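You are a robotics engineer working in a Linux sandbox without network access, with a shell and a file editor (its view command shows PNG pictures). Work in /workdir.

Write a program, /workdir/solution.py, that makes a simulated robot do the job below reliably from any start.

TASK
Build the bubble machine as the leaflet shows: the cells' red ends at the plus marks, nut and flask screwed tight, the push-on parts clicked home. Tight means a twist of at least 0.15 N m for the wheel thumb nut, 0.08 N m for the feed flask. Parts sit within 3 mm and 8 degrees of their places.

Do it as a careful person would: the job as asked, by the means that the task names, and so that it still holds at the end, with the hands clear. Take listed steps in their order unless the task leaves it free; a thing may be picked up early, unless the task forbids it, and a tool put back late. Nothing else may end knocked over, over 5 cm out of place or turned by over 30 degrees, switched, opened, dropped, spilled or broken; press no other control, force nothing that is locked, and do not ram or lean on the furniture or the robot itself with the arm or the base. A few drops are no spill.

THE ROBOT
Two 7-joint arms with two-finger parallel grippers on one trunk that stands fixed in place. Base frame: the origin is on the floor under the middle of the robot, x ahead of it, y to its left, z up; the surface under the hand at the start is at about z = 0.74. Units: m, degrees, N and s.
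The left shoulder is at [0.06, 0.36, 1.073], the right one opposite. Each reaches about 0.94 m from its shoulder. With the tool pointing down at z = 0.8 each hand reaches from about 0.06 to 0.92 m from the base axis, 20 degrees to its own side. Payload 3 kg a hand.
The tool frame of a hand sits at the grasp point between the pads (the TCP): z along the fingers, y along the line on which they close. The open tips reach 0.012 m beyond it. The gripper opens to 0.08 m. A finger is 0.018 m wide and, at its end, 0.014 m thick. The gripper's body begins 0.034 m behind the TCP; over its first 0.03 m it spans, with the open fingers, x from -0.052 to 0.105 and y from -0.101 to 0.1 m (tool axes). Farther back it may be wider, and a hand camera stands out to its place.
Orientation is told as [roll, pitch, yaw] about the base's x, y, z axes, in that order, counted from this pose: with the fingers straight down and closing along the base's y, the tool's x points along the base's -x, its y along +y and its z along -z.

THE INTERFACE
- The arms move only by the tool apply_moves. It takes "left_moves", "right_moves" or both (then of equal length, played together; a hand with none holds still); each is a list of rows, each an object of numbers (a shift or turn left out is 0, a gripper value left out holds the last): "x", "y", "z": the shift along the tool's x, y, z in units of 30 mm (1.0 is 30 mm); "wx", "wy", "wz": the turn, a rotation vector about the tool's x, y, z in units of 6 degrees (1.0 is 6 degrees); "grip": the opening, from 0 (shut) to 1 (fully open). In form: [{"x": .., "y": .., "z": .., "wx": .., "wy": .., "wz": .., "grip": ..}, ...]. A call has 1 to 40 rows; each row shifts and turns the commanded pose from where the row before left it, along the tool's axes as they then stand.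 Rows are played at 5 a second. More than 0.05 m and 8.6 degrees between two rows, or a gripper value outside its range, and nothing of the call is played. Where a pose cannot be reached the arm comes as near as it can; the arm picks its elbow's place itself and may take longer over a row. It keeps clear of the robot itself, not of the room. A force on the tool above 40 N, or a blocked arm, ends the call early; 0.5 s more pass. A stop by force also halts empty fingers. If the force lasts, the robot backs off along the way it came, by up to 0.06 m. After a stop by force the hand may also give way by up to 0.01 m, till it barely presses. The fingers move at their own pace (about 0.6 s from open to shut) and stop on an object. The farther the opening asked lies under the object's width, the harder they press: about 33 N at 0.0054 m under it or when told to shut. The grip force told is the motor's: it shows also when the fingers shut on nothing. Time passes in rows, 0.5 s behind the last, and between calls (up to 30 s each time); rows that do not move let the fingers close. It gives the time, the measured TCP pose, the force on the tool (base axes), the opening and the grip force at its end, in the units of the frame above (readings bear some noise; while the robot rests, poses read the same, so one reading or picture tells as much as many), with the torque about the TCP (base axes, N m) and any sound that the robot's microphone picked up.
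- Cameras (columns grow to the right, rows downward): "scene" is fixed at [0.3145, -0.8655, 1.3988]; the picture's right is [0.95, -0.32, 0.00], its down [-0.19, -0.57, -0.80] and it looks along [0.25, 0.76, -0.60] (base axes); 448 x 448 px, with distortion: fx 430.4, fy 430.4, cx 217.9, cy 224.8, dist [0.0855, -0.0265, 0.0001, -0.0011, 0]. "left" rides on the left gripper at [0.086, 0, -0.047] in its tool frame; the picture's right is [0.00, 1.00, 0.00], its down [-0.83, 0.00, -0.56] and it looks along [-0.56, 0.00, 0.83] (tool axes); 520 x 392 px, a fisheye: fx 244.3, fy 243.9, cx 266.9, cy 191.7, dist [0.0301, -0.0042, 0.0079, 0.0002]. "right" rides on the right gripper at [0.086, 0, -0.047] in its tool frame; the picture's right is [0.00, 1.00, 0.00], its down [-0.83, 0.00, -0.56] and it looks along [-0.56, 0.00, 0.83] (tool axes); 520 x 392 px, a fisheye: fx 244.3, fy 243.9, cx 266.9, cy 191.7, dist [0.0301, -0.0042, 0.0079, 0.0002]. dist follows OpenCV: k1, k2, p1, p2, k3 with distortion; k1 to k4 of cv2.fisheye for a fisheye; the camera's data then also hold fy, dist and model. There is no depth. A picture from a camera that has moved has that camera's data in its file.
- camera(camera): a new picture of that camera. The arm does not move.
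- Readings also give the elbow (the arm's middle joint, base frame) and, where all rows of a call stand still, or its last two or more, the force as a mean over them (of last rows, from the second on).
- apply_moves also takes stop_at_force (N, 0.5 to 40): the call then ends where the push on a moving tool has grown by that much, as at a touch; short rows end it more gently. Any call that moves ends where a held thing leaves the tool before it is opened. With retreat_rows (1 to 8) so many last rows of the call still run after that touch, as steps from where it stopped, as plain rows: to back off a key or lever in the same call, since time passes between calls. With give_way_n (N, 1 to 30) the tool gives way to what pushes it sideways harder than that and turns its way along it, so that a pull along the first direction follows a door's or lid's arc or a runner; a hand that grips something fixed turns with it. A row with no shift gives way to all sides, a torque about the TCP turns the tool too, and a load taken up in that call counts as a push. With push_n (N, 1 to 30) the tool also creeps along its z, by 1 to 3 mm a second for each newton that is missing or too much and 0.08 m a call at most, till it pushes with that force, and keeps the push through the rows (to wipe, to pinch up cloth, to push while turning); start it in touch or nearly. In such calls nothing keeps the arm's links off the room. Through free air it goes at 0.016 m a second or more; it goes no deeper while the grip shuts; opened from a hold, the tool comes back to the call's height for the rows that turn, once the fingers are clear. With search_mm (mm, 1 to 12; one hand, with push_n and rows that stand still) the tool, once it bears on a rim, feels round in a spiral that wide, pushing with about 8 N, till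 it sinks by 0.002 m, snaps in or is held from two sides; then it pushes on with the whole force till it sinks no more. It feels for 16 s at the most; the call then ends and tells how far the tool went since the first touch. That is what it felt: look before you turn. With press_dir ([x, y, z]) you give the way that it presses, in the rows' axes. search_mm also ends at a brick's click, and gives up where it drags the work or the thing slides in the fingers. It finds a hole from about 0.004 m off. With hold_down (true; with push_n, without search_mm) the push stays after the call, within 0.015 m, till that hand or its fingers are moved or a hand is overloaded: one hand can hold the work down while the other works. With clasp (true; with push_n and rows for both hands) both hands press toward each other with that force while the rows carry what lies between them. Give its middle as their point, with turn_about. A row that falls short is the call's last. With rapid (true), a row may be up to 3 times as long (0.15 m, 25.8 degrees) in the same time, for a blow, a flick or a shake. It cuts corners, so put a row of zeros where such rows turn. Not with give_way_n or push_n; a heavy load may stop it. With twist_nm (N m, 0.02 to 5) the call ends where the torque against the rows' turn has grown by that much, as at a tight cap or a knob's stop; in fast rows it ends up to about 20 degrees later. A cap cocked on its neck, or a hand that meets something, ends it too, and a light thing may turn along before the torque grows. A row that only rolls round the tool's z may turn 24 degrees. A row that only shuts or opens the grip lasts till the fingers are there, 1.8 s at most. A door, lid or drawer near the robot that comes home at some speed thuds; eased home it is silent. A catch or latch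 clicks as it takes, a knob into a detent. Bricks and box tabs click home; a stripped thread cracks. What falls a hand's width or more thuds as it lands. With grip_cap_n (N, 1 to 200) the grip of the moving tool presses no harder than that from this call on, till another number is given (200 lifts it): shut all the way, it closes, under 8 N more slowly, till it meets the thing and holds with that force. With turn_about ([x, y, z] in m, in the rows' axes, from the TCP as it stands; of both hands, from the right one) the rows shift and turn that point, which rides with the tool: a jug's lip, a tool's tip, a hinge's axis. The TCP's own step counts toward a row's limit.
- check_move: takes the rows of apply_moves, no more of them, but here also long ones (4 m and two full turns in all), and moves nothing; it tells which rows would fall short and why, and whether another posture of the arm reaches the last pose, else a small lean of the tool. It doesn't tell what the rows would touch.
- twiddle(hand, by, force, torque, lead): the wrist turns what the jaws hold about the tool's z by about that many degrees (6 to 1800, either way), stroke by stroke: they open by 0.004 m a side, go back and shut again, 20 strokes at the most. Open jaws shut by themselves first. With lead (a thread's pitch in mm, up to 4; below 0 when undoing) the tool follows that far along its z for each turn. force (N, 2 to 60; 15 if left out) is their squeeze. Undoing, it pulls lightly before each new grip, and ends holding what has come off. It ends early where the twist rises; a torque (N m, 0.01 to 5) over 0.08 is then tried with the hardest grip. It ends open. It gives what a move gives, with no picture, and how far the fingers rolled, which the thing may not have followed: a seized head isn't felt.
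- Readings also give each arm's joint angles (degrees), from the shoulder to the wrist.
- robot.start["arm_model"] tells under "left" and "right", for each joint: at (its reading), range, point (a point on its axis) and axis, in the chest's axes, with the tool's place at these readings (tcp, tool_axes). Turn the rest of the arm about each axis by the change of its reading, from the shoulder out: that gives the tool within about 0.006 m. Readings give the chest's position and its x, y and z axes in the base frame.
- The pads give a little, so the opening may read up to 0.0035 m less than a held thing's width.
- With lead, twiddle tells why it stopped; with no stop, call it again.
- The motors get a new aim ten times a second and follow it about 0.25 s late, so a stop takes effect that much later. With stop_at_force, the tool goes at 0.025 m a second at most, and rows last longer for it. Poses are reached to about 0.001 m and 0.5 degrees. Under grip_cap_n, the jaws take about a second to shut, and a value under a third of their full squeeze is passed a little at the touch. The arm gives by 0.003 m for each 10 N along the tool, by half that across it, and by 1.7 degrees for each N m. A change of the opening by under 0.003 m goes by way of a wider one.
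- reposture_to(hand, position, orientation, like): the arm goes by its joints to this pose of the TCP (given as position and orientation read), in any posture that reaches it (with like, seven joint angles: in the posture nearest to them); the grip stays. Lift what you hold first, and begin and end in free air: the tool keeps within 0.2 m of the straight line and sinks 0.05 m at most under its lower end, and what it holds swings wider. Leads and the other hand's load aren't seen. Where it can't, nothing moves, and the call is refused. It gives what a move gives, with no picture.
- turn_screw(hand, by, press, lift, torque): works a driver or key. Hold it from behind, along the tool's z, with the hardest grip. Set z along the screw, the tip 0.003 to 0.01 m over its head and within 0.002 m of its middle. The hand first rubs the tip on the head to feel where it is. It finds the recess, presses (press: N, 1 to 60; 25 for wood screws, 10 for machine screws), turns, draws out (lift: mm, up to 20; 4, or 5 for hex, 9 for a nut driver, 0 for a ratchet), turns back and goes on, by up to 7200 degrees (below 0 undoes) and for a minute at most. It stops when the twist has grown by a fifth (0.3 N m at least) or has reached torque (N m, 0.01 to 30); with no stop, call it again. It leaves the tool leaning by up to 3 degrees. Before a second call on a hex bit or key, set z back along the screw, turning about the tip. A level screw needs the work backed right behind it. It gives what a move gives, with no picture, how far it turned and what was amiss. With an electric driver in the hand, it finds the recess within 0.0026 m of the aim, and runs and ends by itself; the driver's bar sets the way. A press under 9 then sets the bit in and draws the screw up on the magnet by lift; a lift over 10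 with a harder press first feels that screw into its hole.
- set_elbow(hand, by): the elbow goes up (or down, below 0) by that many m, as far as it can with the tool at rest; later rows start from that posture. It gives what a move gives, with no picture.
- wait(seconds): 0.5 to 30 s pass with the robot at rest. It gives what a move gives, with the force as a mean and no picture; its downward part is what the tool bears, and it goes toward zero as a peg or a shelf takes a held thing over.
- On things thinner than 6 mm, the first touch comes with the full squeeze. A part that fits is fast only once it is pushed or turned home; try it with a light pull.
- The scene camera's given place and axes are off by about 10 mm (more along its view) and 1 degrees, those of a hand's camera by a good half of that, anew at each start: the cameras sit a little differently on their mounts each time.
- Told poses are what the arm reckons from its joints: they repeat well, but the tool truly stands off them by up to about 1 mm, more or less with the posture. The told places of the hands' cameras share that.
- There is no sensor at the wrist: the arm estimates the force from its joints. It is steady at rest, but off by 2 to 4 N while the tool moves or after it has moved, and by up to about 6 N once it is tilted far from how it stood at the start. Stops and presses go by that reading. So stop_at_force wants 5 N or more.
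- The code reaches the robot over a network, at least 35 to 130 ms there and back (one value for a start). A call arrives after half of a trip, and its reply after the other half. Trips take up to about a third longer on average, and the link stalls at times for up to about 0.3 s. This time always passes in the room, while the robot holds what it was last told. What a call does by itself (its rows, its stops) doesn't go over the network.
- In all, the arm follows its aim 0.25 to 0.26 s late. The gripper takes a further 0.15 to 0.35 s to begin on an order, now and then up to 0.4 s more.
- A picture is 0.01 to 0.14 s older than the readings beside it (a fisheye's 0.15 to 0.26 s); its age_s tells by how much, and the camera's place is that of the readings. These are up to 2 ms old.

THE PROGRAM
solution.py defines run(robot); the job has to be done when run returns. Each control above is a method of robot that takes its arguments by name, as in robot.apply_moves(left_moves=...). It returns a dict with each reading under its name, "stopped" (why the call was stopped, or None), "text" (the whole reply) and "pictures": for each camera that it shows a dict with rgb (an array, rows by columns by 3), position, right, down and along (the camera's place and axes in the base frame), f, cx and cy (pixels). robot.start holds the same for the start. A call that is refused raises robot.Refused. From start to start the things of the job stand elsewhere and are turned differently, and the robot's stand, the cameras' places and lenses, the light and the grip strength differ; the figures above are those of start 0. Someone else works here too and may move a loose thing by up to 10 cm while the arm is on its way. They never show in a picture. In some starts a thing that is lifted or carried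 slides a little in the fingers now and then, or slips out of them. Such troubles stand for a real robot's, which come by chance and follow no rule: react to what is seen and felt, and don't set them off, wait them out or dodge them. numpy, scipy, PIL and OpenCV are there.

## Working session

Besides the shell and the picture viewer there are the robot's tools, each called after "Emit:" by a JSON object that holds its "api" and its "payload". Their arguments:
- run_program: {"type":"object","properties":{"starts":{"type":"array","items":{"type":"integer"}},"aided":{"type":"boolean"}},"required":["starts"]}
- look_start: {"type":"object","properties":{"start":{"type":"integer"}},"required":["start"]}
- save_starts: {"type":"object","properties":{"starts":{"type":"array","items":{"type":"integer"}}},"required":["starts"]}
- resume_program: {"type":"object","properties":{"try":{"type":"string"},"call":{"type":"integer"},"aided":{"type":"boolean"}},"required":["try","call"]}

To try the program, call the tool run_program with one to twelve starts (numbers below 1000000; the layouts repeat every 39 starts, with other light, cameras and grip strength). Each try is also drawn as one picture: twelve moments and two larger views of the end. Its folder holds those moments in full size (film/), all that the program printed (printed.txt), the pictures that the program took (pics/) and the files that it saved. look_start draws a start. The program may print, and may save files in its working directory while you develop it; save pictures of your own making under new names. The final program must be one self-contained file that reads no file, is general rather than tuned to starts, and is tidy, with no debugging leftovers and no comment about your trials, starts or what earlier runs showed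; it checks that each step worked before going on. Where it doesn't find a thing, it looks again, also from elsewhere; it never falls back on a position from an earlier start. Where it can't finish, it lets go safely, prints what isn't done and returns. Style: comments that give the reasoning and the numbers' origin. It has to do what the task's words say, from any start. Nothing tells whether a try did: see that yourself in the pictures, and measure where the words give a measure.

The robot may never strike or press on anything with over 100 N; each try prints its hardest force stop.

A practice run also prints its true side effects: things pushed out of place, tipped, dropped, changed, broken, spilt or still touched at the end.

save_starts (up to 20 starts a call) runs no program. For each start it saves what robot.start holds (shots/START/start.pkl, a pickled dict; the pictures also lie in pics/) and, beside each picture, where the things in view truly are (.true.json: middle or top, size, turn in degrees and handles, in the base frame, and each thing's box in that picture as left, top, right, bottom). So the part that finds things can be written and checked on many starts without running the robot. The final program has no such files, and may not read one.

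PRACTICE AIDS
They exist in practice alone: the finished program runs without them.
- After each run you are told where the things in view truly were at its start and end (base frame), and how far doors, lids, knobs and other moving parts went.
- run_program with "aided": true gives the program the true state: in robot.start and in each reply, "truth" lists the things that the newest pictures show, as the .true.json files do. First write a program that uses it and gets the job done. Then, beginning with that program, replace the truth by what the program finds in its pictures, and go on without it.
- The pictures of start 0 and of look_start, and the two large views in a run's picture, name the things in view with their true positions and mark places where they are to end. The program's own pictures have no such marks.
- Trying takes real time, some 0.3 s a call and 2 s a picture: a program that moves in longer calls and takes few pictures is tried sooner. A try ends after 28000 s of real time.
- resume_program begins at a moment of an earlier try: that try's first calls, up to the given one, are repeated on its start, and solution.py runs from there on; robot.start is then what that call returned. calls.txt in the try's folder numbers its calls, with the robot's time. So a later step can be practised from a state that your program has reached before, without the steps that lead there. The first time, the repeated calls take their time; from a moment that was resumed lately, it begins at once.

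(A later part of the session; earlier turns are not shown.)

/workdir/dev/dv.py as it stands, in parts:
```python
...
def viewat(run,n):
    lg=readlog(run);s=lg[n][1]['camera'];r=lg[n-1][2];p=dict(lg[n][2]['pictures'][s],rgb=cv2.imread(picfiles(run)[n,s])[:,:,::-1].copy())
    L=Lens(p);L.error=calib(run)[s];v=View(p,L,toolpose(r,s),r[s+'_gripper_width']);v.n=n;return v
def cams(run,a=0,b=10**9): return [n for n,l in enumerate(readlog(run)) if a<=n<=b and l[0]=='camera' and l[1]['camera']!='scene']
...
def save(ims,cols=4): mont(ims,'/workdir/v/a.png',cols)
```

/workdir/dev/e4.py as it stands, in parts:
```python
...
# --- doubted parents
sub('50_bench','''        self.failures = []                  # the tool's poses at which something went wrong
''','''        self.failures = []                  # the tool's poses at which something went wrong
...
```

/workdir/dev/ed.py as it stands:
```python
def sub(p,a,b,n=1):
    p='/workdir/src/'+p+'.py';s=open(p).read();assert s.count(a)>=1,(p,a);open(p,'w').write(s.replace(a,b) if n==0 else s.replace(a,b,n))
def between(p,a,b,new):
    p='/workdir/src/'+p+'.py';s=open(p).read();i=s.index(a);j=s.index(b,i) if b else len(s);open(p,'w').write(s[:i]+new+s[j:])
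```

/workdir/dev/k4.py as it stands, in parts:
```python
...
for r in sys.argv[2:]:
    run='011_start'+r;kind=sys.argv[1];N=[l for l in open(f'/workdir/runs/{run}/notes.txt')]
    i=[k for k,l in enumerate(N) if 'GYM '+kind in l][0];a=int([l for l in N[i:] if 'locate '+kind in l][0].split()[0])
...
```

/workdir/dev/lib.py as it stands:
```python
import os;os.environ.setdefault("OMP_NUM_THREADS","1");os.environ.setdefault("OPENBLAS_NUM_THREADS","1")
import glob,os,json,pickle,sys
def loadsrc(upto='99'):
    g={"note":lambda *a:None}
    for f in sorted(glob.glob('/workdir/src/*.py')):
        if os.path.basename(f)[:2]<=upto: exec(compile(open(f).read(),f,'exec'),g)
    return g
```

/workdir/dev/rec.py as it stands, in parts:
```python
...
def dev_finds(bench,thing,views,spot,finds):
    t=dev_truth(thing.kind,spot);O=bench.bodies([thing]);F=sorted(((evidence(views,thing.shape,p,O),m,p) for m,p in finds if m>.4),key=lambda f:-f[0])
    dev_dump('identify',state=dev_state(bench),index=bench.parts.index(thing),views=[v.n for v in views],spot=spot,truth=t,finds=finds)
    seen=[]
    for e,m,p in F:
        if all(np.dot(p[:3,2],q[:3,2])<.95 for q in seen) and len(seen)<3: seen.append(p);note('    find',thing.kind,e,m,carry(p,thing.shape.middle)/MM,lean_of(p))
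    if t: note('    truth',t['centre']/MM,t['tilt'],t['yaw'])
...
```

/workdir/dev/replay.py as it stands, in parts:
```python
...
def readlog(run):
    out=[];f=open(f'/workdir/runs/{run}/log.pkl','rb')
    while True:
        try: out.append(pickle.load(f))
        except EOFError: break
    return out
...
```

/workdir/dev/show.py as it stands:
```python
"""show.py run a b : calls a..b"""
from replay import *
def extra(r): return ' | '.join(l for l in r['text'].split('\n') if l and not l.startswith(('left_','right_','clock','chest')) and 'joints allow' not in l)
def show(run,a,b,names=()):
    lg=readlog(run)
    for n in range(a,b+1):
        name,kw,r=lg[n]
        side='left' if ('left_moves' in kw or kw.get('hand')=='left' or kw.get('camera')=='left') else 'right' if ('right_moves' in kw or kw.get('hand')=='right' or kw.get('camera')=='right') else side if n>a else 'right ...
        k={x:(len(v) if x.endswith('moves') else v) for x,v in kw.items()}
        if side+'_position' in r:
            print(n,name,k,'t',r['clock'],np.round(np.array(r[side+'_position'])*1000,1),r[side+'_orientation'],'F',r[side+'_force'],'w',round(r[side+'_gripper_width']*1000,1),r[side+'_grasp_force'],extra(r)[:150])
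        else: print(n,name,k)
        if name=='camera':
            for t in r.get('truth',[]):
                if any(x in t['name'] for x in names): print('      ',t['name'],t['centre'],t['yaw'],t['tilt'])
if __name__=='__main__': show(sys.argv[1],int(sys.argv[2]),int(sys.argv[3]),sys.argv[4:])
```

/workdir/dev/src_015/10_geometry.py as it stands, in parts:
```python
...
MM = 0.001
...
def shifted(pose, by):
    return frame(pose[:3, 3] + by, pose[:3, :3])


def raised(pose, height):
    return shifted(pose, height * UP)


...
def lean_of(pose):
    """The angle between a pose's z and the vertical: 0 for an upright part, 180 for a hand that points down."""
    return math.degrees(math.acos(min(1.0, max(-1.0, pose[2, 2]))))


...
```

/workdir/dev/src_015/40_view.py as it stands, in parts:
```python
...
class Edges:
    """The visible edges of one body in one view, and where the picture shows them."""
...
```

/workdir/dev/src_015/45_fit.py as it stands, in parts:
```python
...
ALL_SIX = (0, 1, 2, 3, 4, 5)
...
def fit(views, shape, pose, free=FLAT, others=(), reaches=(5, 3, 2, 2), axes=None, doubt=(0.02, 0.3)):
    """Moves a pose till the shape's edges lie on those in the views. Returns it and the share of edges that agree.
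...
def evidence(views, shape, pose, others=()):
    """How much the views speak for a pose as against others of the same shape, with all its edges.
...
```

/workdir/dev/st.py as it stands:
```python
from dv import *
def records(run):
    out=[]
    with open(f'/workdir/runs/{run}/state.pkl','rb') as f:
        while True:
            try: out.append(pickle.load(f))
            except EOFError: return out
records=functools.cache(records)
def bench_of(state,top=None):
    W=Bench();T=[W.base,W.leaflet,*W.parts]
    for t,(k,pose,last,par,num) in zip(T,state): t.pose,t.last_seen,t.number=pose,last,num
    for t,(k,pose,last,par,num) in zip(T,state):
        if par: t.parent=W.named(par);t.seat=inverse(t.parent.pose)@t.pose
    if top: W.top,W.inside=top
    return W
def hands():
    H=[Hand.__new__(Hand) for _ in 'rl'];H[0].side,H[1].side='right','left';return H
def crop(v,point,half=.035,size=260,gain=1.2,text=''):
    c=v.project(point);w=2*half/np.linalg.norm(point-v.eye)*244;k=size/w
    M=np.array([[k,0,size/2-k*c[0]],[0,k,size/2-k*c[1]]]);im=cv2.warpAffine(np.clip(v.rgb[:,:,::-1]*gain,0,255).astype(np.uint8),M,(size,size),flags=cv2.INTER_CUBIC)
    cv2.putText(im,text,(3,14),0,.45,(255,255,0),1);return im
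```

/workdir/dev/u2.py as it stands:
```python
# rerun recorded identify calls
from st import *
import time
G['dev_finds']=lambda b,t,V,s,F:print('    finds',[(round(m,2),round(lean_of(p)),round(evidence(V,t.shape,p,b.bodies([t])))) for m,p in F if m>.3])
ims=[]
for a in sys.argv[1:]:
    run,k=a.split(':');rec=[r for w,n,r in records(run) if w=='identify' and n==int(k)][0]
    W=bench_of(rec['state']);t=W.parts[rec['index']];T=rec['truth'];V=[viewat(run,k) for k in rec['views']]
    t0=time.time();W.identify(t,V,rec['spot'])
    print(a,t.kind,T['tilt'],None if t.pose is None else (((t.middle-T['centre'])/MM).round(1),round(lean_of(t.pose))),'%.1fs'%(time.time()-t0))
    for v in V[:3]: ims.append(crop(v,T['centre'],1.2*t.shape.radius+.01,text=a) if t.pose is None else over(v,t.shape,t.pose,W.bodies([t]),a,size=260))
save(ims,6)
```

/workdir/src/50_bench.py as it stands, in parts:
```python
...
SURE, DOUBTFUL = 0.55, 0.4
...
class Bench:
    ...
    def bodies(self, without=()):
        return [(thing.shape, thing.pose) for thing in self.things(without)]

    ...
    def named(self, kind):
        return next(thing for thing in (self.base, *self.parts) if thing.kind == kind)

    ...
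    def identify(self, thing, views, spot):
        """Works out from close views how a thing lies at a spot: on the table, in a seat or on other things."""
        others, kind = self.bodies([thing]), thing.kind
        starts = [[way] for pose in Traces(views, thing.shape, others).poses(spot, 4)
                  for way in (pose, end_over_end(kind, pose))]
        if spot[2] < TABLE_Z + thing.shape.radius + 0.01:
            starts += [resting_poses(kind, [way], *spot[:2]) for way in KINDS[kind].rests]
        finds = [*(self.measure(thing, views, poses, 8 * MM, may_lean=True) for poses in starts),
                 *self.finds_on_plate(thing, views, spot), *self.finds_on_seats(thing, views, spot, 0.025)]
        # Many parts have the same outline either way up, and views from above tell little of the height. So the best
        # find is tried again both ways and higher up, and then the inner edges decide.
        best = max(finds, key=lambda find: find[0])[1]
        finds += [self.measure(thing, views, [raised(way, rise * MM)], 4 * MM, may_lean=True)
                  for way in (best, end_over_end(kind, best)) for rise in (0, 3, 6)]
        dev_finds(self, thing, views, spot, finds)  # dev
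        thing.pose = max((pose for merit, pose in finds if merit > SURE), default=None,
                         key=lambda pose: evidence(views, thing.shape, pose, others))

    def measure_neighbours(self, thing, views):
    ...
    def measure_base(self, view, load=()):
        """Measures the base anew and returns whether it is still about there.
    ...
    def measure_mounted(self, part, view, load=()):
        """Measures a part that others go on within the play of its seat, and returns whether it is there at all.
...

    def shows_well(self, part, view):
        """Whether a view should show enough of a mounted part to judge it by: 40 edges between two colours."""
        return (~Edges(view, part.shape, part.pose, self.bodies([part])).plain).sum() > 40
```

```bash
cd /workdir; awk '/DROP duct/{f=1} f' runs/016_start99/notes.txt | cut -c1-210 | head -24; for r in 96 99; do grep -n -m1 "hardest" runs/016_start$r/notes.txt | cut -c1-60; done; cd dev; python - <<'EOF'
from replay import readlog
for r in ('016_start96','016_start99'):
    lg=readlog(r)
    n=[i for i,l in enumerate(lg) if 'hardest' in l[2].get('text','')][0];print(r,n)
EOF
cd ..; for r in runs/016_*; do echo $r; awk '/ review /{f=1} f' $r/notes.txt | awk '$2=="seated"{printf "%s:%s/%s/%s ",$3,$4,$7,$8} $2=="review"{printf "\n  | "} END{print ""}'; done
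```

```text
133 DROP duct [709.9 -446.7 822.0]
133 TROUBLE the air duct slipped out of the fingers
141   locate duct 0.73 [705.1 -375.6 771.8]
151     find duct 111.06 0.64 [704.8 -376.7 770.8] 173.48
151     find duct -156.94 0.63 [705.7 -377.4 768.0] 0.00
151     find duct -213.26 0.42 [706.7 -377.0 769.7] 88.39
151   neighbour hub 0.82 [-0.18 -1.16 0.00] 1.76
151   neighbour wand 0.74 [1.7 -0.4 0.0] 0.20
151   neighbour arm 0.71 [-0.37 -0.62 0.00] 0.23
151 cell RELAY left 2.70 5.35 35 27 [568.9 33.5 753.8] [510.0 330.0 753.8] 0.00 0.00 13 90.00 90.00
153   elbow right -0.12 -0.07 0.77
157   hover 0.80 [0.47 0.28 0.00] 1.36
160   grip 13.00 [33.6] [-0.2 -0.0 0.5 1.7 -3.5 0.8]
162 DROP cell [531.0 227.3 808.9]
162 TROUBLE the battery cell slipped out of the fingers
170   locate cell 0.80 [569.8 135.5 746.8]
180     find cell 189.90 0.82 [569.7 135.5 746.8] 90.00
180     find cell 61.48 0.51 [581.0 136.5 746.8] 90.00
180     truth [570.0 135.0 747.0] 3 -174.00
180   neighbour gearbox 0.76 [-0.12 -0.22 0.00] 0.63
180   neighbour fan 0.85 [-8.6 5.6 0.0] 11.62
180   neighbour motor 0.66 [1.16 0.19 0.00] 0.00
180 motor RELAY right 1.58 1.94 46 38 [572.8 92.6 765.2] [610.7 -572.5 765.2] 0.00 0.00 24 0.00 0.00
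182   elbow left 0.22 0.03 0.49
67:168     [-0.15 0.48 -0.07] [-0.4 -2.2 5.7] stops so far: 
142:349     [0.74 0.89 -0.87] [1.0 -1.3 5.3] stops so far: 1
016_start96 121
016_start99 322
runs/016_start100

  | hub:0.83/0.06]/0.66 cover:0.64/0.33]/0.35 duct:0.63/0.81]/0.31 dish:0.42/-5.5]/0.23 nut:0.87/-0.88]/0.10 wick:0.70/0.97]/0.09 flask:0.83/-1.6]/0.05 fan:0.27/0.98]/0.71 wand:0.93/0.37]/0.71 wand:0.88/-1.5]/0.78 wand:0.92/0.07]/0.83 wand:0.82/0.36]/0.51 wand:0.58/0.30]/0.66 wand:0.88/-1.5]/1.24 arm:0.71/-1.17]/0.54 knob:0.97/-0.20]/0.09 
  | dish:0.71/0.19]/0.14 fan:0.56/-1.4]/0.53 
  | 
runs/016_start101

  | hub:0.92/-0.42]/0.56 cover:0.74/-0.15]/0.43 duct:0.57/-2.1]/0.33 dish:0.38/-6.7]/0.09 nut:0.86/-1.19]/0.11 wick:0.67/0.59]/0.31 flask:0.90/-0.90]/0.22 fan:0.45/0.73]/0.17 wand:0.85/-0.85]/0.37 wand:0.62/0.08]/0.92 wand:0.81/0.27]/0.15 wand:0.92/-1.3]/0.87 wand:0.96/0.12]/0.95 wand:0.93/0.07]/0.37 arm:0.78/-0.35]/0.18 knob:0.97/0.83]/0.10 
  | dish:0.58/-0.31]/0.32 
  | 
runs/016_start102

  | hub:0.91/-1.4]/0.55 cover:0.84/-0.34]/0.19 duct:0.69/0.02]/0.23 dish:0.47/-4.9]/0.05 nut:0.77/-0.95]/0.06 wick:0.71/1.9]/0.10 flask:0.85/-0.94]/0.29 fan:0.43/-0.46]/1.63 wand:0.81/-1.7]/1.59 wand:0.90/-2.5]/0.84 wand:0.95/-0.42]/0.16 wand:0.70/-0.00]/1.61 wand:0.96/-0.10]/1.94 wand:0.85/-0.01]/0.42 arm:0.95/-0.16]/0.22 knob:0.98/0.19]/0.01 
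  | fan:0.53/-2.8]/4.59 
  | 
runs/016_start103

  | hub:0.84/-0.59]/0.10 cover:0.85/0.56]/0.49 duct:0.60/0.46]/0.09 dish:0.56/-2.1]/0.03 nut:0.79/-0.42]/0.11 flask:0.79/-0.66]/0.45 fan:0.38/0.23]/0.80 wand:0.93/-1.6]/0.30 wand:0.79/-0.04]/0.50 wand:0.98/-0.03]/0.17 wand:0.95/0.20]/1.02 wand:0.66/-0.05]/1.17 wand:0.73/-0.45]/1.20 arm:0.87/0.05]/0.19 knob:0.92/0.71]/0.13 
  | wick:0.98/-0.11]/0.10 fan:0.39/-0.50]/0.10 
  | fan:0.53/-3.3]/0.40 
runs/016_start104

runs/016_start107

  | hub:0.90/-0.82]/0.22 cover:0.70/-0.21]/0.32 duct:0.72/0.14]/0.04 dish:0.56/-5.0]/0.24 nut:0.84/-0.47]/0.23 wick:0.71/-0.72]/0.33 flask:0.86/-1.2]/0.11 fan:0.51/1.5]/0.44 wand:0.90/-1.8]/0.70 wand:0.98/-0.16]/1.25 wand:0.86/0.20]/0.60 wand:0.67/-0.51]/0.62 wand:0.99/0.05]/0.25 wand:0.78/-1.16]/1.10 arm:0.90/-0.48]/0.51 knob:0.79/0.67]/0.09 
  | 
  | 
runs/016_start108

  | hub:0.89/-0.83]/0.61 cover:0.73/-0.08]/0.18 duct:0.63/-2.3]/0.19 dish:0.63/-2.6]/0.18 nut:0.88/-0.41]/0.13 wick:0.81/0.10]/0.69 flask:0.77/-0.99]/0.29 fan:0.35/-0.19]/1.00 wand:0.84/-1.5]/0.32 wand:0.97/0.01]/0.19 wand:0.57/-0.63]/0.52 wand:0.81/-0.09]/0.32 wand:0.85/-1.4]/0.64 wand:0.96/0.01]/0.76 arm:0.90/-0.03]/0.67 knob:0.96/0.55]/0.10 
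  | fan:0.63/-2.2]/5.70 
  | 
runs/016_start110

  | hub:0.91/-0.14]/0.30 cover:0.79/-0.07]/0.26 duct:0.56/-1.9]/0.33 dish:0.46/-6.2]/0.13 nut:0.82/-0.02]/0.13 wick:0.71/0.34]/0.57 flask:0.79/-1.2]/0.18 fan:0.35/1.06]/0.90 wand:0.66/-0.17]/0.55 wand:0.94/-0.25]/0.57 wand:0.78/-0.81]/0.75 wand:0.89/-0.99]/0.68 wand:0.94/0.11]/0.96 wand:0.96/-0.03]/0.85 arm:0.86/-0.92]/0.21 knob:0.85/0.38]/0.01 
  | fan:0.46/0.19]/2.71 
  | 
runs/016_start93

runs/016_start94

  | hub:0.92/-0.60]/0.41 cover:0.74/0.05]/0.25 duct:0.62/-1.00]/0.19 dish:0.40/-1.8]/0.07 nut:0.86/-0.58]/0.11 flask:0.90/-1.09]/0.21 fan:0.29/-0.63]/4.62 wand:0.97/-0.23]/0.32 wand:0.75/-0.70]/1.01 wand:0.63/0.07]/0.74 wand:0.89/0.05]/0.44 wand:0.90/-1.17]/0.35 wand:0.97/0.08]/1.02 arm:0.85/0.08]/0.26 knob:0.82/0.55]/0.07 
  | dish:0.58/-4.0]/0.05 wick:0.95/4.2]/0.41 fan:0.55/-0.61]/0.16 
  | wick:0.66/1.9]/0.09 
runs/016_start96

runs/016_start99

  | hub:0.83/-0.39]/0.30 cover:1.00/-0.30]/0.66 duct:0.14/-1.7]/0.17 dish:0.41/-3.5]/0.10 nut:0.71/-0.05]/0.17 wick:0.80/4.3]/0.23 flask:0.82/-0.62]/0.13 wand:0.81/-0.03]/0.43 wand:0.90/0.04]/0.10 wand:0.85/-0.18]/0.47 wand:0.86/0.04]/0.33 wand:0.91/0.20]/0.57 wand:0.84/0.67]/0.73 arm:0.88/-0.16]/0.26 knob:0.99/0.08]/0.15 
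  | duct:0.13/0.47]/0.37 dish:0.75/-1.7]/0.19 wick:0.87/2.7]/0.05 fan:0.75/-0.08]/1.62 
  | duct:0.08/0.46]/0.22 
```

```bash
cd /workdir/dev; grep -n "duct" ../runs/016_start99/notes.txt | head -14 | cut -c1-180; python - <<'EOF'
from st import *
run='016_start99';ims=[]
rec=[r for w,n,r in records(run) if w=='identify' and n==151][0]
for k in rec['views']: ims.append(crop(viewat(run,k),rec['spot'],.06,390,1.4,str(k)))
C=cams(run,151,418)
N=[l for l in open(f'/workdir/runs/{run}/notes.txt')]
for i,l in enumerate(N):
    if 'duct RELAY' in l or 'duct mount' in l:
        k=[int(m.split()[0]) for m in N[i:] if 'hover' in m][0]
        if k<430: ims.append(cv2.resize(viewat(run,k).rgb[:,:,::-1],(390,294)));cv2.putText(ims[-1],str(k),(3,14),0,.5,(0,255,255),1)
save(ims,4)
EOF
python show.py 016_start96 117 124 | cut -c1-300; python show.py 016_start99 319 325 | cut -c1-300
```

```text
7: 55   search duct 0.73 [657.8 48.9 768.0] 0.00
51:122 duct RELAY right 2.12 1.95 78 70 [650.6 47.0 786.2] [727.6 -600.0 786.2] 7.50 7.50 56 0.00 0.00
55:133 DROP duct [709.9 -446.7 822.0]
56:133 TROUBLE the air duct slipped out of the fingers
57:141   locate duct 0.73 [705.1 -375.6 771.8]
58:151     find duct 111.06 0.64 [704.8 -376.7 770.8] 173.48
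59:151     find duct -156.94 0.63 [705.7 -377.4 768.0] 0.00
60:151     find duct -213.26 0.42 [706.7 -377.0 769.7] 88.39
115:272 duct RELAY right 22.78 22.84 78 70 [701.2 -381.6 783.4] [636.1 -694.5 775.5] 25.77 60.00 56 90.00 90.00
164:393 duct RELAY right 2.77 1.09 78 70 [629.7 -708.3 773.5] [602.6 -730.5 771.0] 33.23 60.00 56 0.00 0.00
166:398 duct RELAY right 2.73 1.10 78 70 [636.2 -712.7 773.7] [602.6 -730.5 771.0] 30.00 60.00 56 0.00 0.00
172:414 duct mount right 0.29 0.60 79 71 [600.0 -735.0 790.0] [540.7 -240.0 810.0] 0.00 0.01 57 0.00 0.00
193:449 TROUBLE the air duct wouldn't go home
196:457 duct mount right 0.29 0.65 79 71 [570.0 -705.0 790.0] [541.3 -240.5 810.3] 0.00 0.00 57 0.00 0.00
117 wait {'seconds': 0.5} t 269.5 [597.  -14.6 830. ] [0.5, -7.8, 125.5] F [-0.7, -1.7, 0.3] w 71.1 0.0 
118 camera {'camera': 'right'}
119 apply_moves {'right_moves': 5} t 271.6 [596.1 -13.1 818.9] [0.5, -7.3, 126.0] F [-0.6, -1.6, 0.9] w 71.1 0.1 
120 apply_moves {'right_moves': 9, 'stop_at_force': 7.0} t 274.0 [593.4  -9.3 784.9] [0.1, -7.3, 126.1] F [-1.3, -1.1, -0.3] w 71.1 0.0 
121 apply_moves {'right_moves': 1, 'grip_cap_n': 30.0} t 275.3 [593.3  -9.1 786.9] [-0.1, -7.2, 126.1] F [-0.1, -0.7, 2.4] w 0.0 22.8 stops so far: 1, the hardest at 40 N | stopped in row 1 (right hand): the force on the tool passed its limit at 40 N (the readings are from after the 
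122 apply_moves {'right_moves': 1} t 276.9 [593.3  -9.1 787. ] [-0.1, -7.2, 126.1] F [-0.4, -0.1, 2.6] w 71.4 0.1 stops so far: 1, the hardest at 40 N
123 wait {'seconds': 1.0} t 278.4 [593.3  -9.1 787. ] [-0.1, -7.2, 126.1] F [-0.4, 0.0, 2.5] w 71.4 0.0 stops so far: 1, the hardest at 40 N
124 apply_moves {'right_moves': 5} t 280.0 [597.2 -14.2 831. ] [-0.1, -7.2, 126.1] F [-0.5, -1.5, -0.2] w 71.4 0.1 stops so far: 1, the hardest at 40 N
319 apply_moves {'right_moves': 3} t 743.5 [ 540.9 -241.6  802.1] [0.0, -0.1, 60.8] F [1.6, -0.6, -0.6] w 22.7 33.0 
320 apply_moves {'right_moves': 9} t 746.0 [ 541.8 -241.3  798.2] [-0.2, 0.0, 60.8] F [-9.4, -2.1, 30.0] w 4.0 33.1 heard: snap | (dev) the held thing left the tool
321 wait {'seconds': 1.0} t 747.6 [ 541.8 -241.3  798.2] [-0.2, 0.0, 60.7] F [-7.6, -2.1, 29.1] w 4.0 32.9 
322 apply_moves {'right_moves': 12, 'stop_at_force': 7.0} t 748.8 [ 541.9 -241.4  798.2] [-0.1, 0.0, 60.8] F [-1.8, -2.9, 5.6] w 4.0 33.0 stops so far: 1, the hardest at 44 N | stopped in row 3 (right hand): the force on the tool passed its limit at 44 N (the readings are from after the 
323 apply_moves {'right_moves': 1} t 750.4 [ 541.8 -241.3  798.2] [-0.2, 0.0, 60.8] F [2.5, 0.0, -0.1] w 13.0 0.1 stops so far: 1, the hardest at 44 N
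324 apply_moves {'right_moves': 5} t 752.1 [ 542.6 -241.1  842.3] [-0.2, 0.0, 60.8] F [0.5, 0.3, 1.0] w 13.0 0.0 stops so far: 1, the hardest at 44 N
325 apply_moves {'right_moves': 15} t 755.7 [ 550.9 -270.6  943.1] [0.1, 0.1, 108.6] F [0.7, 1.0, 0.3] w 79.9 0.1 stops so far: 1, the hardest at 44 N[ WARN:0@1.100] global loadsave.cpp:1063 imwrite_ Unsupported depth image for selected encoder is fallbacked to CV_8U.
```

View /workdir/v/a.png

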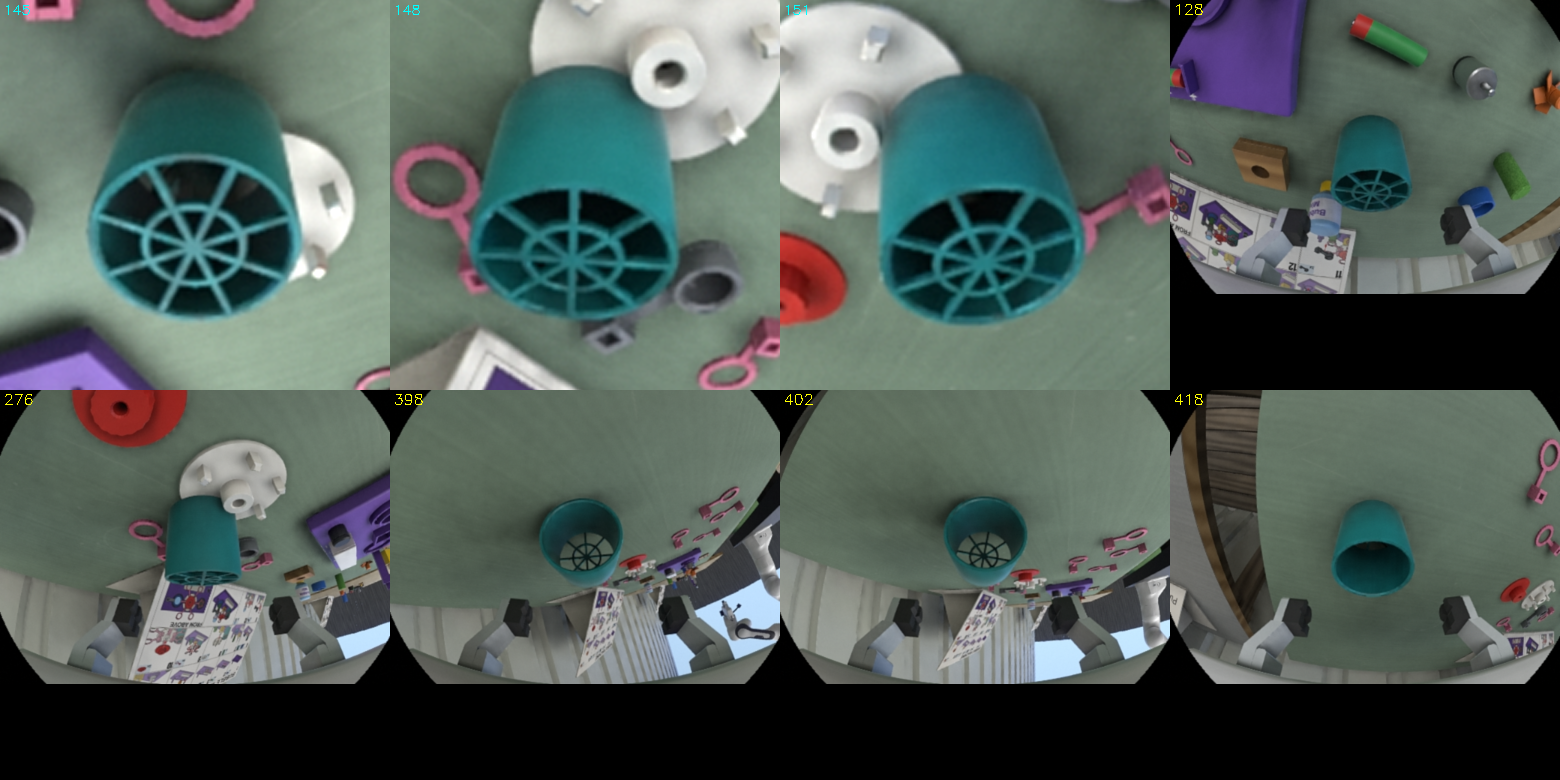

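```bash
cd /workdir; n=$(grep -n "DROP wand" runs/016_start93/notes.txt | sed -n 3p | cut -d: -f1); tail -n +$((n-5)) runs/016_start93/notes.txt | cut -c1-180 | grep -v elbow | head -90
```

```text
738   parent hub 147.78 0.78 [-1.0 -0.5 -0.0 0.0 -0.0 -31.4] -179.31
738   seated wand 0.75 [-0.1 0.1 -3.0] 0.63
738 wand mount right 0.48 5.27 36 28 [611.3 -254.0 754.0] [675.6 26.5 836.1] 0.00 0.01 14 0.00 0.00
742   hover 0.92 [-0.04 -0.08 0.00] 0.08
745   grip 13.90 [24.2] [-0.1 0.5 -0.2 -3.5 1.7 0.2]
747 DROP wand [664.3 -17.9 889.0]
747 TROUBLE the bubble wand slipped out of the fingers
755   locate wand 0.84 [713.5 -113.0 753.0]
765     find wand 360.82 0.70 [713.4 -112.6 752.1] 170.96
765     find wand 175.04 0.55 [715.4 -112.6 762.1] 10.86
765     find wand -92.28 0.45 [713.5 -112.0 755.0] 85.07
765     truth [713.0 -112.0 752.0] 170 149.00
765 wand RELAY right 83.42 29.66 36 28 [730.9 -122.6 760.8] [606.9 -391.0 758.0] 3.38 18.50 14 169.00 169.00
769   hover 0.67 [-0.18 0.10 0.00] 0.14
772   grip 13.60 [23.9] [0.5 0.0 -0.2 0.9 0.3 7.3]
776   hold 0.97 -0.38 -0.31 [-0.4 -0.0 -0.1 -0.4 -4.0 -5.4] 13.60
777   set down [0.23 0.52 -0.19]
779 wand mount right 0.56 6.12 36 19 [524.8 -373.5 754.0] [617.0 -8.1 836.1] 0.00 0.01 14 0.00 0.00
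783   hover 0.90 [-0.38 0.56 0.00] 0.26
786   grip 13.70 [23.4] [0.1 0.4 -0.9 1.8 -3.5 4.1]
791   base 0.90 [0.9 -1.2 -1.0 0.2 0.7 -0.5]
791   hold 0.91 -0.18 -0.04 [-0.3 0.2 -0.1 -0.0 -0.8 -8.9] 13.70
791   parent hub 29.60 0.63 [2.0 -0.8 -0.0 0.0 -0.0 10.9] -178.68
793 DROP wand [616.9 -7.7 835.8]
793 TROUBLE the bubble wand slipped out of the fingers
801   locate wand 0.88 [595.2 -20.3 823.7]
810     find wand 350.14 0.67 [595.4 -20.1 823.2] 8.73
810     find wand 84.84 0.57 [597.1 -19.2 817.1] 157.16
810     find wand -22.58 0.47 [597.0 -22.0 819.3] 46.86
810     truth [595.0 -20.0 824.0] 9 -149.00
810 wand RELAY left 204.50 7.28 56 48 [580.6 -29.0 822.5] [719.2 239.5 756.2] 4.68 16.50 34 9.00 0.00
815   hover 0.86 [-0.10 -0.06 0.00] 0.13
818   grip 33.20 [24.1] [0.1 -0.4 0.3 -3.9 -1.4 0.8]
822   hold 0.95 -0.44 -0.93 [0.1 0.1 -0.5 2.0 -9.1 8.1] 33.20
823   set down [0.3 -0.6 -1.6]
831   locate wand 0.76 [770.1 283.7 746.9]
843     find wand 134.62 0.78 [770.1 284.2 749.5] 0.00
843     find wand -227.60 0.69 [769.3 284.7 746.9] 180.00
843     truth [770.0 284.0 750.0] 4 -30.00
843 wand mount left 0.30 6.16 36 19 [748.9 296.7 756.6] [675.6 -6.2 835.1] 0.00 0.03 14 0.00 0.00
847   hover 0.69 [-2.8 1.9 0.0] 0.00
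849 TROUBLE the fingers met something on their way down to the bubble wand
857   locate wand 0.80 [670.4 285.2 746.9]
870     find wand 171.08 0.78 [669.7 284.4 749.5] 0.00
870     find wand -208.66 0.69 [670.4 285.0 746.9] 180.00
870     truth [670.0 284.0 750.0] 4 -151.00
870 wand mount left 0.56 6.09 36 19 [691.2 296.3 756.6] [645.2 44.2 835.1] 0.00 0.03 14 0.00 0.00
874   hover 0.82 [0.10 0.03 0.00] 0.10
876 TROUBLE the fingers met something on their way down to the bubble wand
884   locate wand 0.77 [721.2 252.9 746.9]
896     find wand 134.08 0.85 [720.4 253.1 749.5] 0.00
896     find wand -222.18 0.65 [771.1 282.3 746.9] 180.00
896     truth [721.0 253.0 750.0] 4 -91.00
896 wand mount left 0.31 6.16 36 19 [720.9 277.7 756.5] [675.6 -6.2 835.1] 0.00 0.03 14 0.00 0.00
900   hover 0.68 [-0.21 0.52 0.00] 0.00
902 TROUBLE the fingers met something on their way down to the bubble wand
910   locate wand 0.79 [672.1 282.8 746.9]
922     find wand 88.82 0.79 [671.0 282.4 746.9] 0.00
922     find wand -216.40 0.69 [671.6 282.9 746.9] 180.00
922     truth [671.0 282.0 750.0] 4 -150.00
922 wand mount left 0.56 6.16 36 19 [472.6 130.0 754.0] [675.6 -6.2 835.1] 0.00 0.03 14 0.00 0.00
926   hover 0.94 [0.36 -0.41 0.00] 0.31
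929   grip 13.70 [24.1] [0.8 0.4 -0.6 -3.5 -1.8 3.1]
934   base 0.94 [-0.4 -0.2 -0.1 0.2 -0.2 -0.6]
934   hold 0.89 0.02 0.03 [-0.5 0.0 -0.0 0.4 0.4 0.2] 13.70
934   parent hub -211.84 0.05 [-0.1 -0.9 -0.0 -0.0 0.0 94.4] -173.27
934 TROUBLE the wheel hub isn't where it was
939   hold 1.00 -0.04 -0.11 [0.3 -0.0 0.0 -0.1 -1.7 -0.8] 13.70
940   set down [0.26 -0.23 -0.01]
951   seated hub 0.12 [0.34 -0.81 0.23] 1.84
951 UNMOUNT hub
957   locate hub 0.25
966   locate hub 0.53 [723.1 312.5 748.9]
979     find hub 373.02 0.64 [721.7 311.2 748.9] 0.00
979     find hub -99.74 0.56 [851.0 381.2 866.0] 89.82
979     truth [722.0 311.0 749.0] 0 90.00
979   neighbour wand 0.68 [-0.05 0.29 0.00] 0.30
985   locate wand 0.25
994   locate wand 0.83 [721.5 252.3 750.4]
1006     find wand 175.76 0.76 [772.6 282.1 749.6] 0.00
1006     find wand 20.44 0.59 [771.6 282.6 745.5] 164.00
1006     truth [721.0 253.0 750.0] 4 -90.00
1006   neighbour hub 0.75 [0.28 0.29 0.00] 0.05
1014   locate wand 0.39 [713.9 243.0 773.9]
1027     find wand 101.94 0.58 [721.4 252.8 746.9] 0.00
1027     find wand -13.98 0.58 [721.0 254.0 743.7] 166.91
1027     truth [721.0 253.0 750.0] 4 -90.00
1027   neighbour hub 0.77 [-0.12 -0.11 0.00] 0.10
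1027   neighbour wand 0.79 [-0.35 0.12 0.00] 0.04
1027   neighbour wand 0.69 [0.45 -0.01 0.00] 1.52
```

```bash
cd /workdir; awk '/DROP gearbox/{f=1} f' runs/016_start104/notes.txt | cut -c1-180 | grep -v elbow | head -30
```

```text
500 DROP gearbox [761.9 -234.4 920.5]
500 TROUBLE the wheel gearbox slipped out of the fingers
508   locate gearbox 0.25
517   locate gearbox 0.25
536   locate gearbox 0.25
556   locate gearbox 0.25
556 NO ERRAND gearbox
576   locate gearbox 0.30 [750.8 -314.6 757.3]
587     truth [762.0 -292.0 803.0] 0 40.00
609   locate gearbox 0.31 [782.7 -276.6 759.5]
621     truth [762.0 -292.0 803.0] 0 40.00
621 NO ERRAND gearbox
621 SKIP gearbox
```

```bash
cd /workdir/dev; cat > e6.py <<'EOF'
from ed import *
sub('50_bench','''        thing.pose = max((pose for merit, pose in finds if merit > SURE), default=None,
                         key=lambda pose: evidence(views, thing.shape, pose, others))
''','''
        def weight(pose):           # a find has been set level, so it first gets back any slight lean
            pose, _ = fit(views, thing.shape, pose, ALL_SIX, others, (3, 2, 2), doubt=(0.01, 0.2))
            return evidence(views, thing.shape, pose, others)

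        thing.pose = max((pose for merit, pose in finds if merit > SURE), key=weight, default=None)
''')
between('50_bench','    def shows_well(self',None,'''    def likeness_in_place(self, part, view):
        """The share of a mounted part's edges that a view shows in their places; None if under 40 of them are in sight."""
        others = self.bodies([part])
        if (~Edges(view, part.shape, part.pose, others).plain).sum() < 40:
            return None
        return fit([view], part.shape, part.pose, ALL_SIX, others, (3, 2, 2), doubt=(MM, 0.02))[1]
''')
EOF
python e6.py; cat > u5.py <<'EOF'
# review views: agreement of each mounted part as it is, and with a wrong model pose
from st import *
res=collections.defaultdict(list)
for run in sys.argv[1:]:
    R=[r for w,n,r in records(run) if w=='review']
    if not R: continue
    W=bench_of(R[0]['state']);ns=[int(l.split()[2]) for l in open(f'/workdir/runs/{run}/notes.txt') if l.split()[1]=='review']
    best=collections.defaultdict(lambda:[-1,-1,-1])
    for n in ns:
        v=viewat(run,n);W.measure_base(v);W.measure_mounted(W.named('hub'),v)
        for i,p in enumerate(W.parts):
            if not p.parent: continue
            keep=p.pose
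            for j,pose in enumerate((keep,raised(keep,-8*MM),shifted(keep,np.array([4,3,0])*MM))):
                p.pose=pose;a=W.likeness_in_place(p,v)
                if a is not None: best[i,p.kind][j]=max(best[i,p.kind][j],a)
            p.pose=keep
    for (i,k),b in best.items(): res[k].append(b)
for k,b in res.items():
    b=np.array(b);print(k,len(b),'true min',np.sort(b[:,0])[:4].round(2),'| 8mm high',np.median(b[:,1]).round(2),'| 5mm aside',np.median(b[:,2]).round(2))
EOF
python u5.py $(cd ../runs; ls -d 016_*) ; python u2.py 016_start93:810 2>&1 | tail -2; python - <<'EOF'
from st import *
run='016_start99';rec=[r for w,n,r in records(run) if w=='identify' and n==151][0]
G['dev_finds']=lambda b,t,V,s,F:None
W=bench_of(rec['state']);t=W.parts[rec['index']];V=[viewat(run,k) for k in rec['views']];W.identify(t,V,rec['spot']);print(t.middle,lean_of(t.pose))
EOF
```

```text
hub 9 true min [0.89 0.89 0.9  0.92] | 8mm high 0.74 | 5mm aside 0.42
cover 9 true min [0.94 0.95 0.99 1.  ] | 8mm high 0.8 | 5mm aside 0.55
duct 9 true min [0.14 0.66 0.75 0.78] | 8mm high 0.51 | 5mm aside 0.39
dish 9 true min [0.83 0.86 0.87 0.88] | 8mm high 0.52 | 5mm aside 0.6
nut 9 true min [0.88 0.88 0.9  0.92] | 8mm high 0.43 | 5mm aside 0.29
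wick 9 true min [0.81 0.84 0.85 0.88] | 8mm high 0.89 | 5mm aside 0.62
flask 9 true min [0.83 0.91 0.92 0.93] | 8mm high 0.41 | 5mm aside 0.37
fan 9 true min [0.39 0.54 0.54 0.55] | 8mm high -1.0 | 5mm aside 0.29
wand 54 true min [0.7  0.7  0.7  0.78] | 8mm high 0.57 | 5mm aside 0.38
arm 9 true min [0.81 0.86 0.89 0.91] | 8mm high 0.57 | 5mm aside 0.33
knob 9 true min [0.97 0.97 0.99 1.  ] | 8mm high 0.74 | 5mm aside 0.37
gearbox 1 true min [-1.] | 8mm high -1.0 | 5mm aside 0.0
    finds [(0.84, 9, 354), (0.39, 166, -42), (0.66, 12, 169), (0.42, 153, -36), (0.49, 121, -45), (0.36, 58, -74), (0.6, 157, 80), (0.69, 9, 352), (0.88, 9, 350), (0.81, 9, 348), (0.67, 9, 351), (0.34, 165, 8)]
016_start93:810 wand 9 (array([ 0.4, -0.1, -0.8]), 9) 16.0s
[ 0.70572966 -0.37742387  0.77051108] 0.0
```

```bash
cd /workdir; tail -22 src/50_bench.py; grep -n "def review" -A14 src/70_fitter.py; grep -n "def recover" -A20 src/70_fitter.py; grep -n "def identify" -A26 src/50_bench.py
```

```text
                               doubt=(MM, 0.1))
            found.append((evidence([view], shape, pose, others), agreed, pose))
        _, agreed, pose = max(found, key=lambda entry: entry[0])
        note("  parent", part.kind, _, agreed, twist_of(inverse(part.pose) @ pose) / MM, yaw_of(inverse(self.base.pose) @ pose))  # dev
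        if agreed > 0.4:
            self.place(part, pose)
        return agreed > 0.25

    def sits_right(self, part, views):
        """Whether views show a mounted part down on its seat: to 2.5 mm and 6 degrees, inside the task's limits."""
        pose, agreed = fit(views, part.shape, part.pose, ALL_SIX, self.bodies([part]), (8, 5, 3, 2, 2),
                           doubt=((MM, MM, 5 * MM), (0.02, 0.02, 0.1)))
        off, turned = misfit(part.kind, pose, part.pose)
        note("  seated", part.kind, agreed, off, turned)  # dev
        return agreed > 0.45 and off[2] < 2.5 and turned < 6

    def likeness_in_place(self, part, view):
        """The share of a mounted part's edges that a view shows in their places; None if under 40 of them are in sight."""
        others = self.bodies([part])
        if (~Edges(view, part.shape, part.pose, others).plain).sum() < 40:
            return None
        return fit([view], part.shape, part.pose, ALL_SIX, others, (3, 2, 2), doubt=(MM, 0.02))[1]
387:    def review(self):
388-        """Looks over the finished machine from three sides, and returns the parts that show but not on their seats."""
389-        bench, shown, seated = self.bench, set(), set()
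390-        dev_dump("review", state=dev_state(bench))  # dev
391-        for view in self.look_round(raised(bench.base.pose, 0.05)[:3, 3], (-110, 0, 110), 0.2):
392-            note("review", view.n)  # dev
393-            if bench.measure_base(view):
394-                bench.measure_mounted(bench.named("hub"), view)
395-                parts = [part for part in bench.parts if part.parent and bench.shows_well(part, view)]
396-                shown.update(parts)
397-                seated.update([part for part in parts if part not in seated and bench.sits_right(part, [view])])
398-        return [part for part in bench.parts if part in shown - seated]
399-
400-    def straighten_wheel(self):
401-        """Turns the free hub by a wand's socket till two of its pins lie along the base, as the leaflet shows."""
429:    def recover(self, errand):
430-        """After trouble: sets down a part that is still held, and lifts the hand clear."""
431-        hand = errand.hand
432-        for _ in range(2):
433-            try:
434-                hand.call("wait", seconds=1.0)
435-                hand.aim = hand.pose
436-                if hand.part:
437-                    aside = Planner(self.hands, self.bench, hand.part).set_down(hand, errand.grasp, errand.take)
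438-                    if aside.leave.cost < math.inf:
439-                        return self.set_down(aside)
440-                break
441-            except Trouble as trouble:
442-                print(trouble)
443-                note("TROUBLE 2", trouble)  # dev
444-        self.free(hand)
445-
446-    def free(self, hand):
447-        """Lifts a hand clear. What is still between its fingers is first set down on whatever is below."""
448-        hand.aim = hand.pose
449-        if hand.opening > 1 and hand.read("grasp_force") > 5:
226:    def identify(self, thing, views, spot):
227-        """Works out from close views how a thing lies at a spot: on the table, in a seat or on other things."""
228-        others, kind = self.bodies([thing]), thing.kind
229-        starts = [[way] for pose in Traces(views, thing.shape, others).poses(spot, 4)
230-                  for way in (pose, end_over_end(kind, pose))]
231-        if spot[2] < TABLE_Z + thing.shape.radius + 0.01:
232-            starts += [resting_poses(kind, [way], *spot[:2]) for way in KINDS[kind].rests]
233-        finds = [*(self.measure(thing, views, poses, 8 * MM, may_lean=True) for poses in starts),
234-                 *self.finds_on_plate(thing, views, spot), *self.finds_on_seats(thing, views, spot, 0.025)]
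235-        # Many parts have the same outline either way up, and views from above tell little of the height. So the best
236-        # find is tried again both ways and higher up, and then the inner edges decide.
237-        best = max(finds, key=lambda find: find[0])[1]
238-        finds += [self.measure(thing, views, [raised(way, rise * MM)], 4 * MM, may_lean=True)
239-                  for way in (best, end_over_end(kind, best)) for rise in (0, 3, 6)]
240-        dev_finds(self, thing, views, spot, finds)  # dev
241-
242-        def weight(pose):           # a find has been set level, so it first gets back any slight lean
243-            pose, _ = fit(views, thing.shape, pose, ALL_SIX, others, (3, 2, 2), doubt=(0.01, 0.2))
244-            return evidence(views, thing.shape, pose, others)
245-
246-        thing.pose = max((pose for merit, pose in finds if merit > SURE), key=weight, default=None)
247-
248-    def measure_neighbours(self, thing, views):
249-        """Measures the loose things round one that has been found again, since it may have pushed them."""
250-        for other in self.things([thing]):
251-            if other.loose and np.linalg.norm(other.middle - thing.middle) < 0.06 + other.shape.radius:
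252-                about = frame(other.middle)
```

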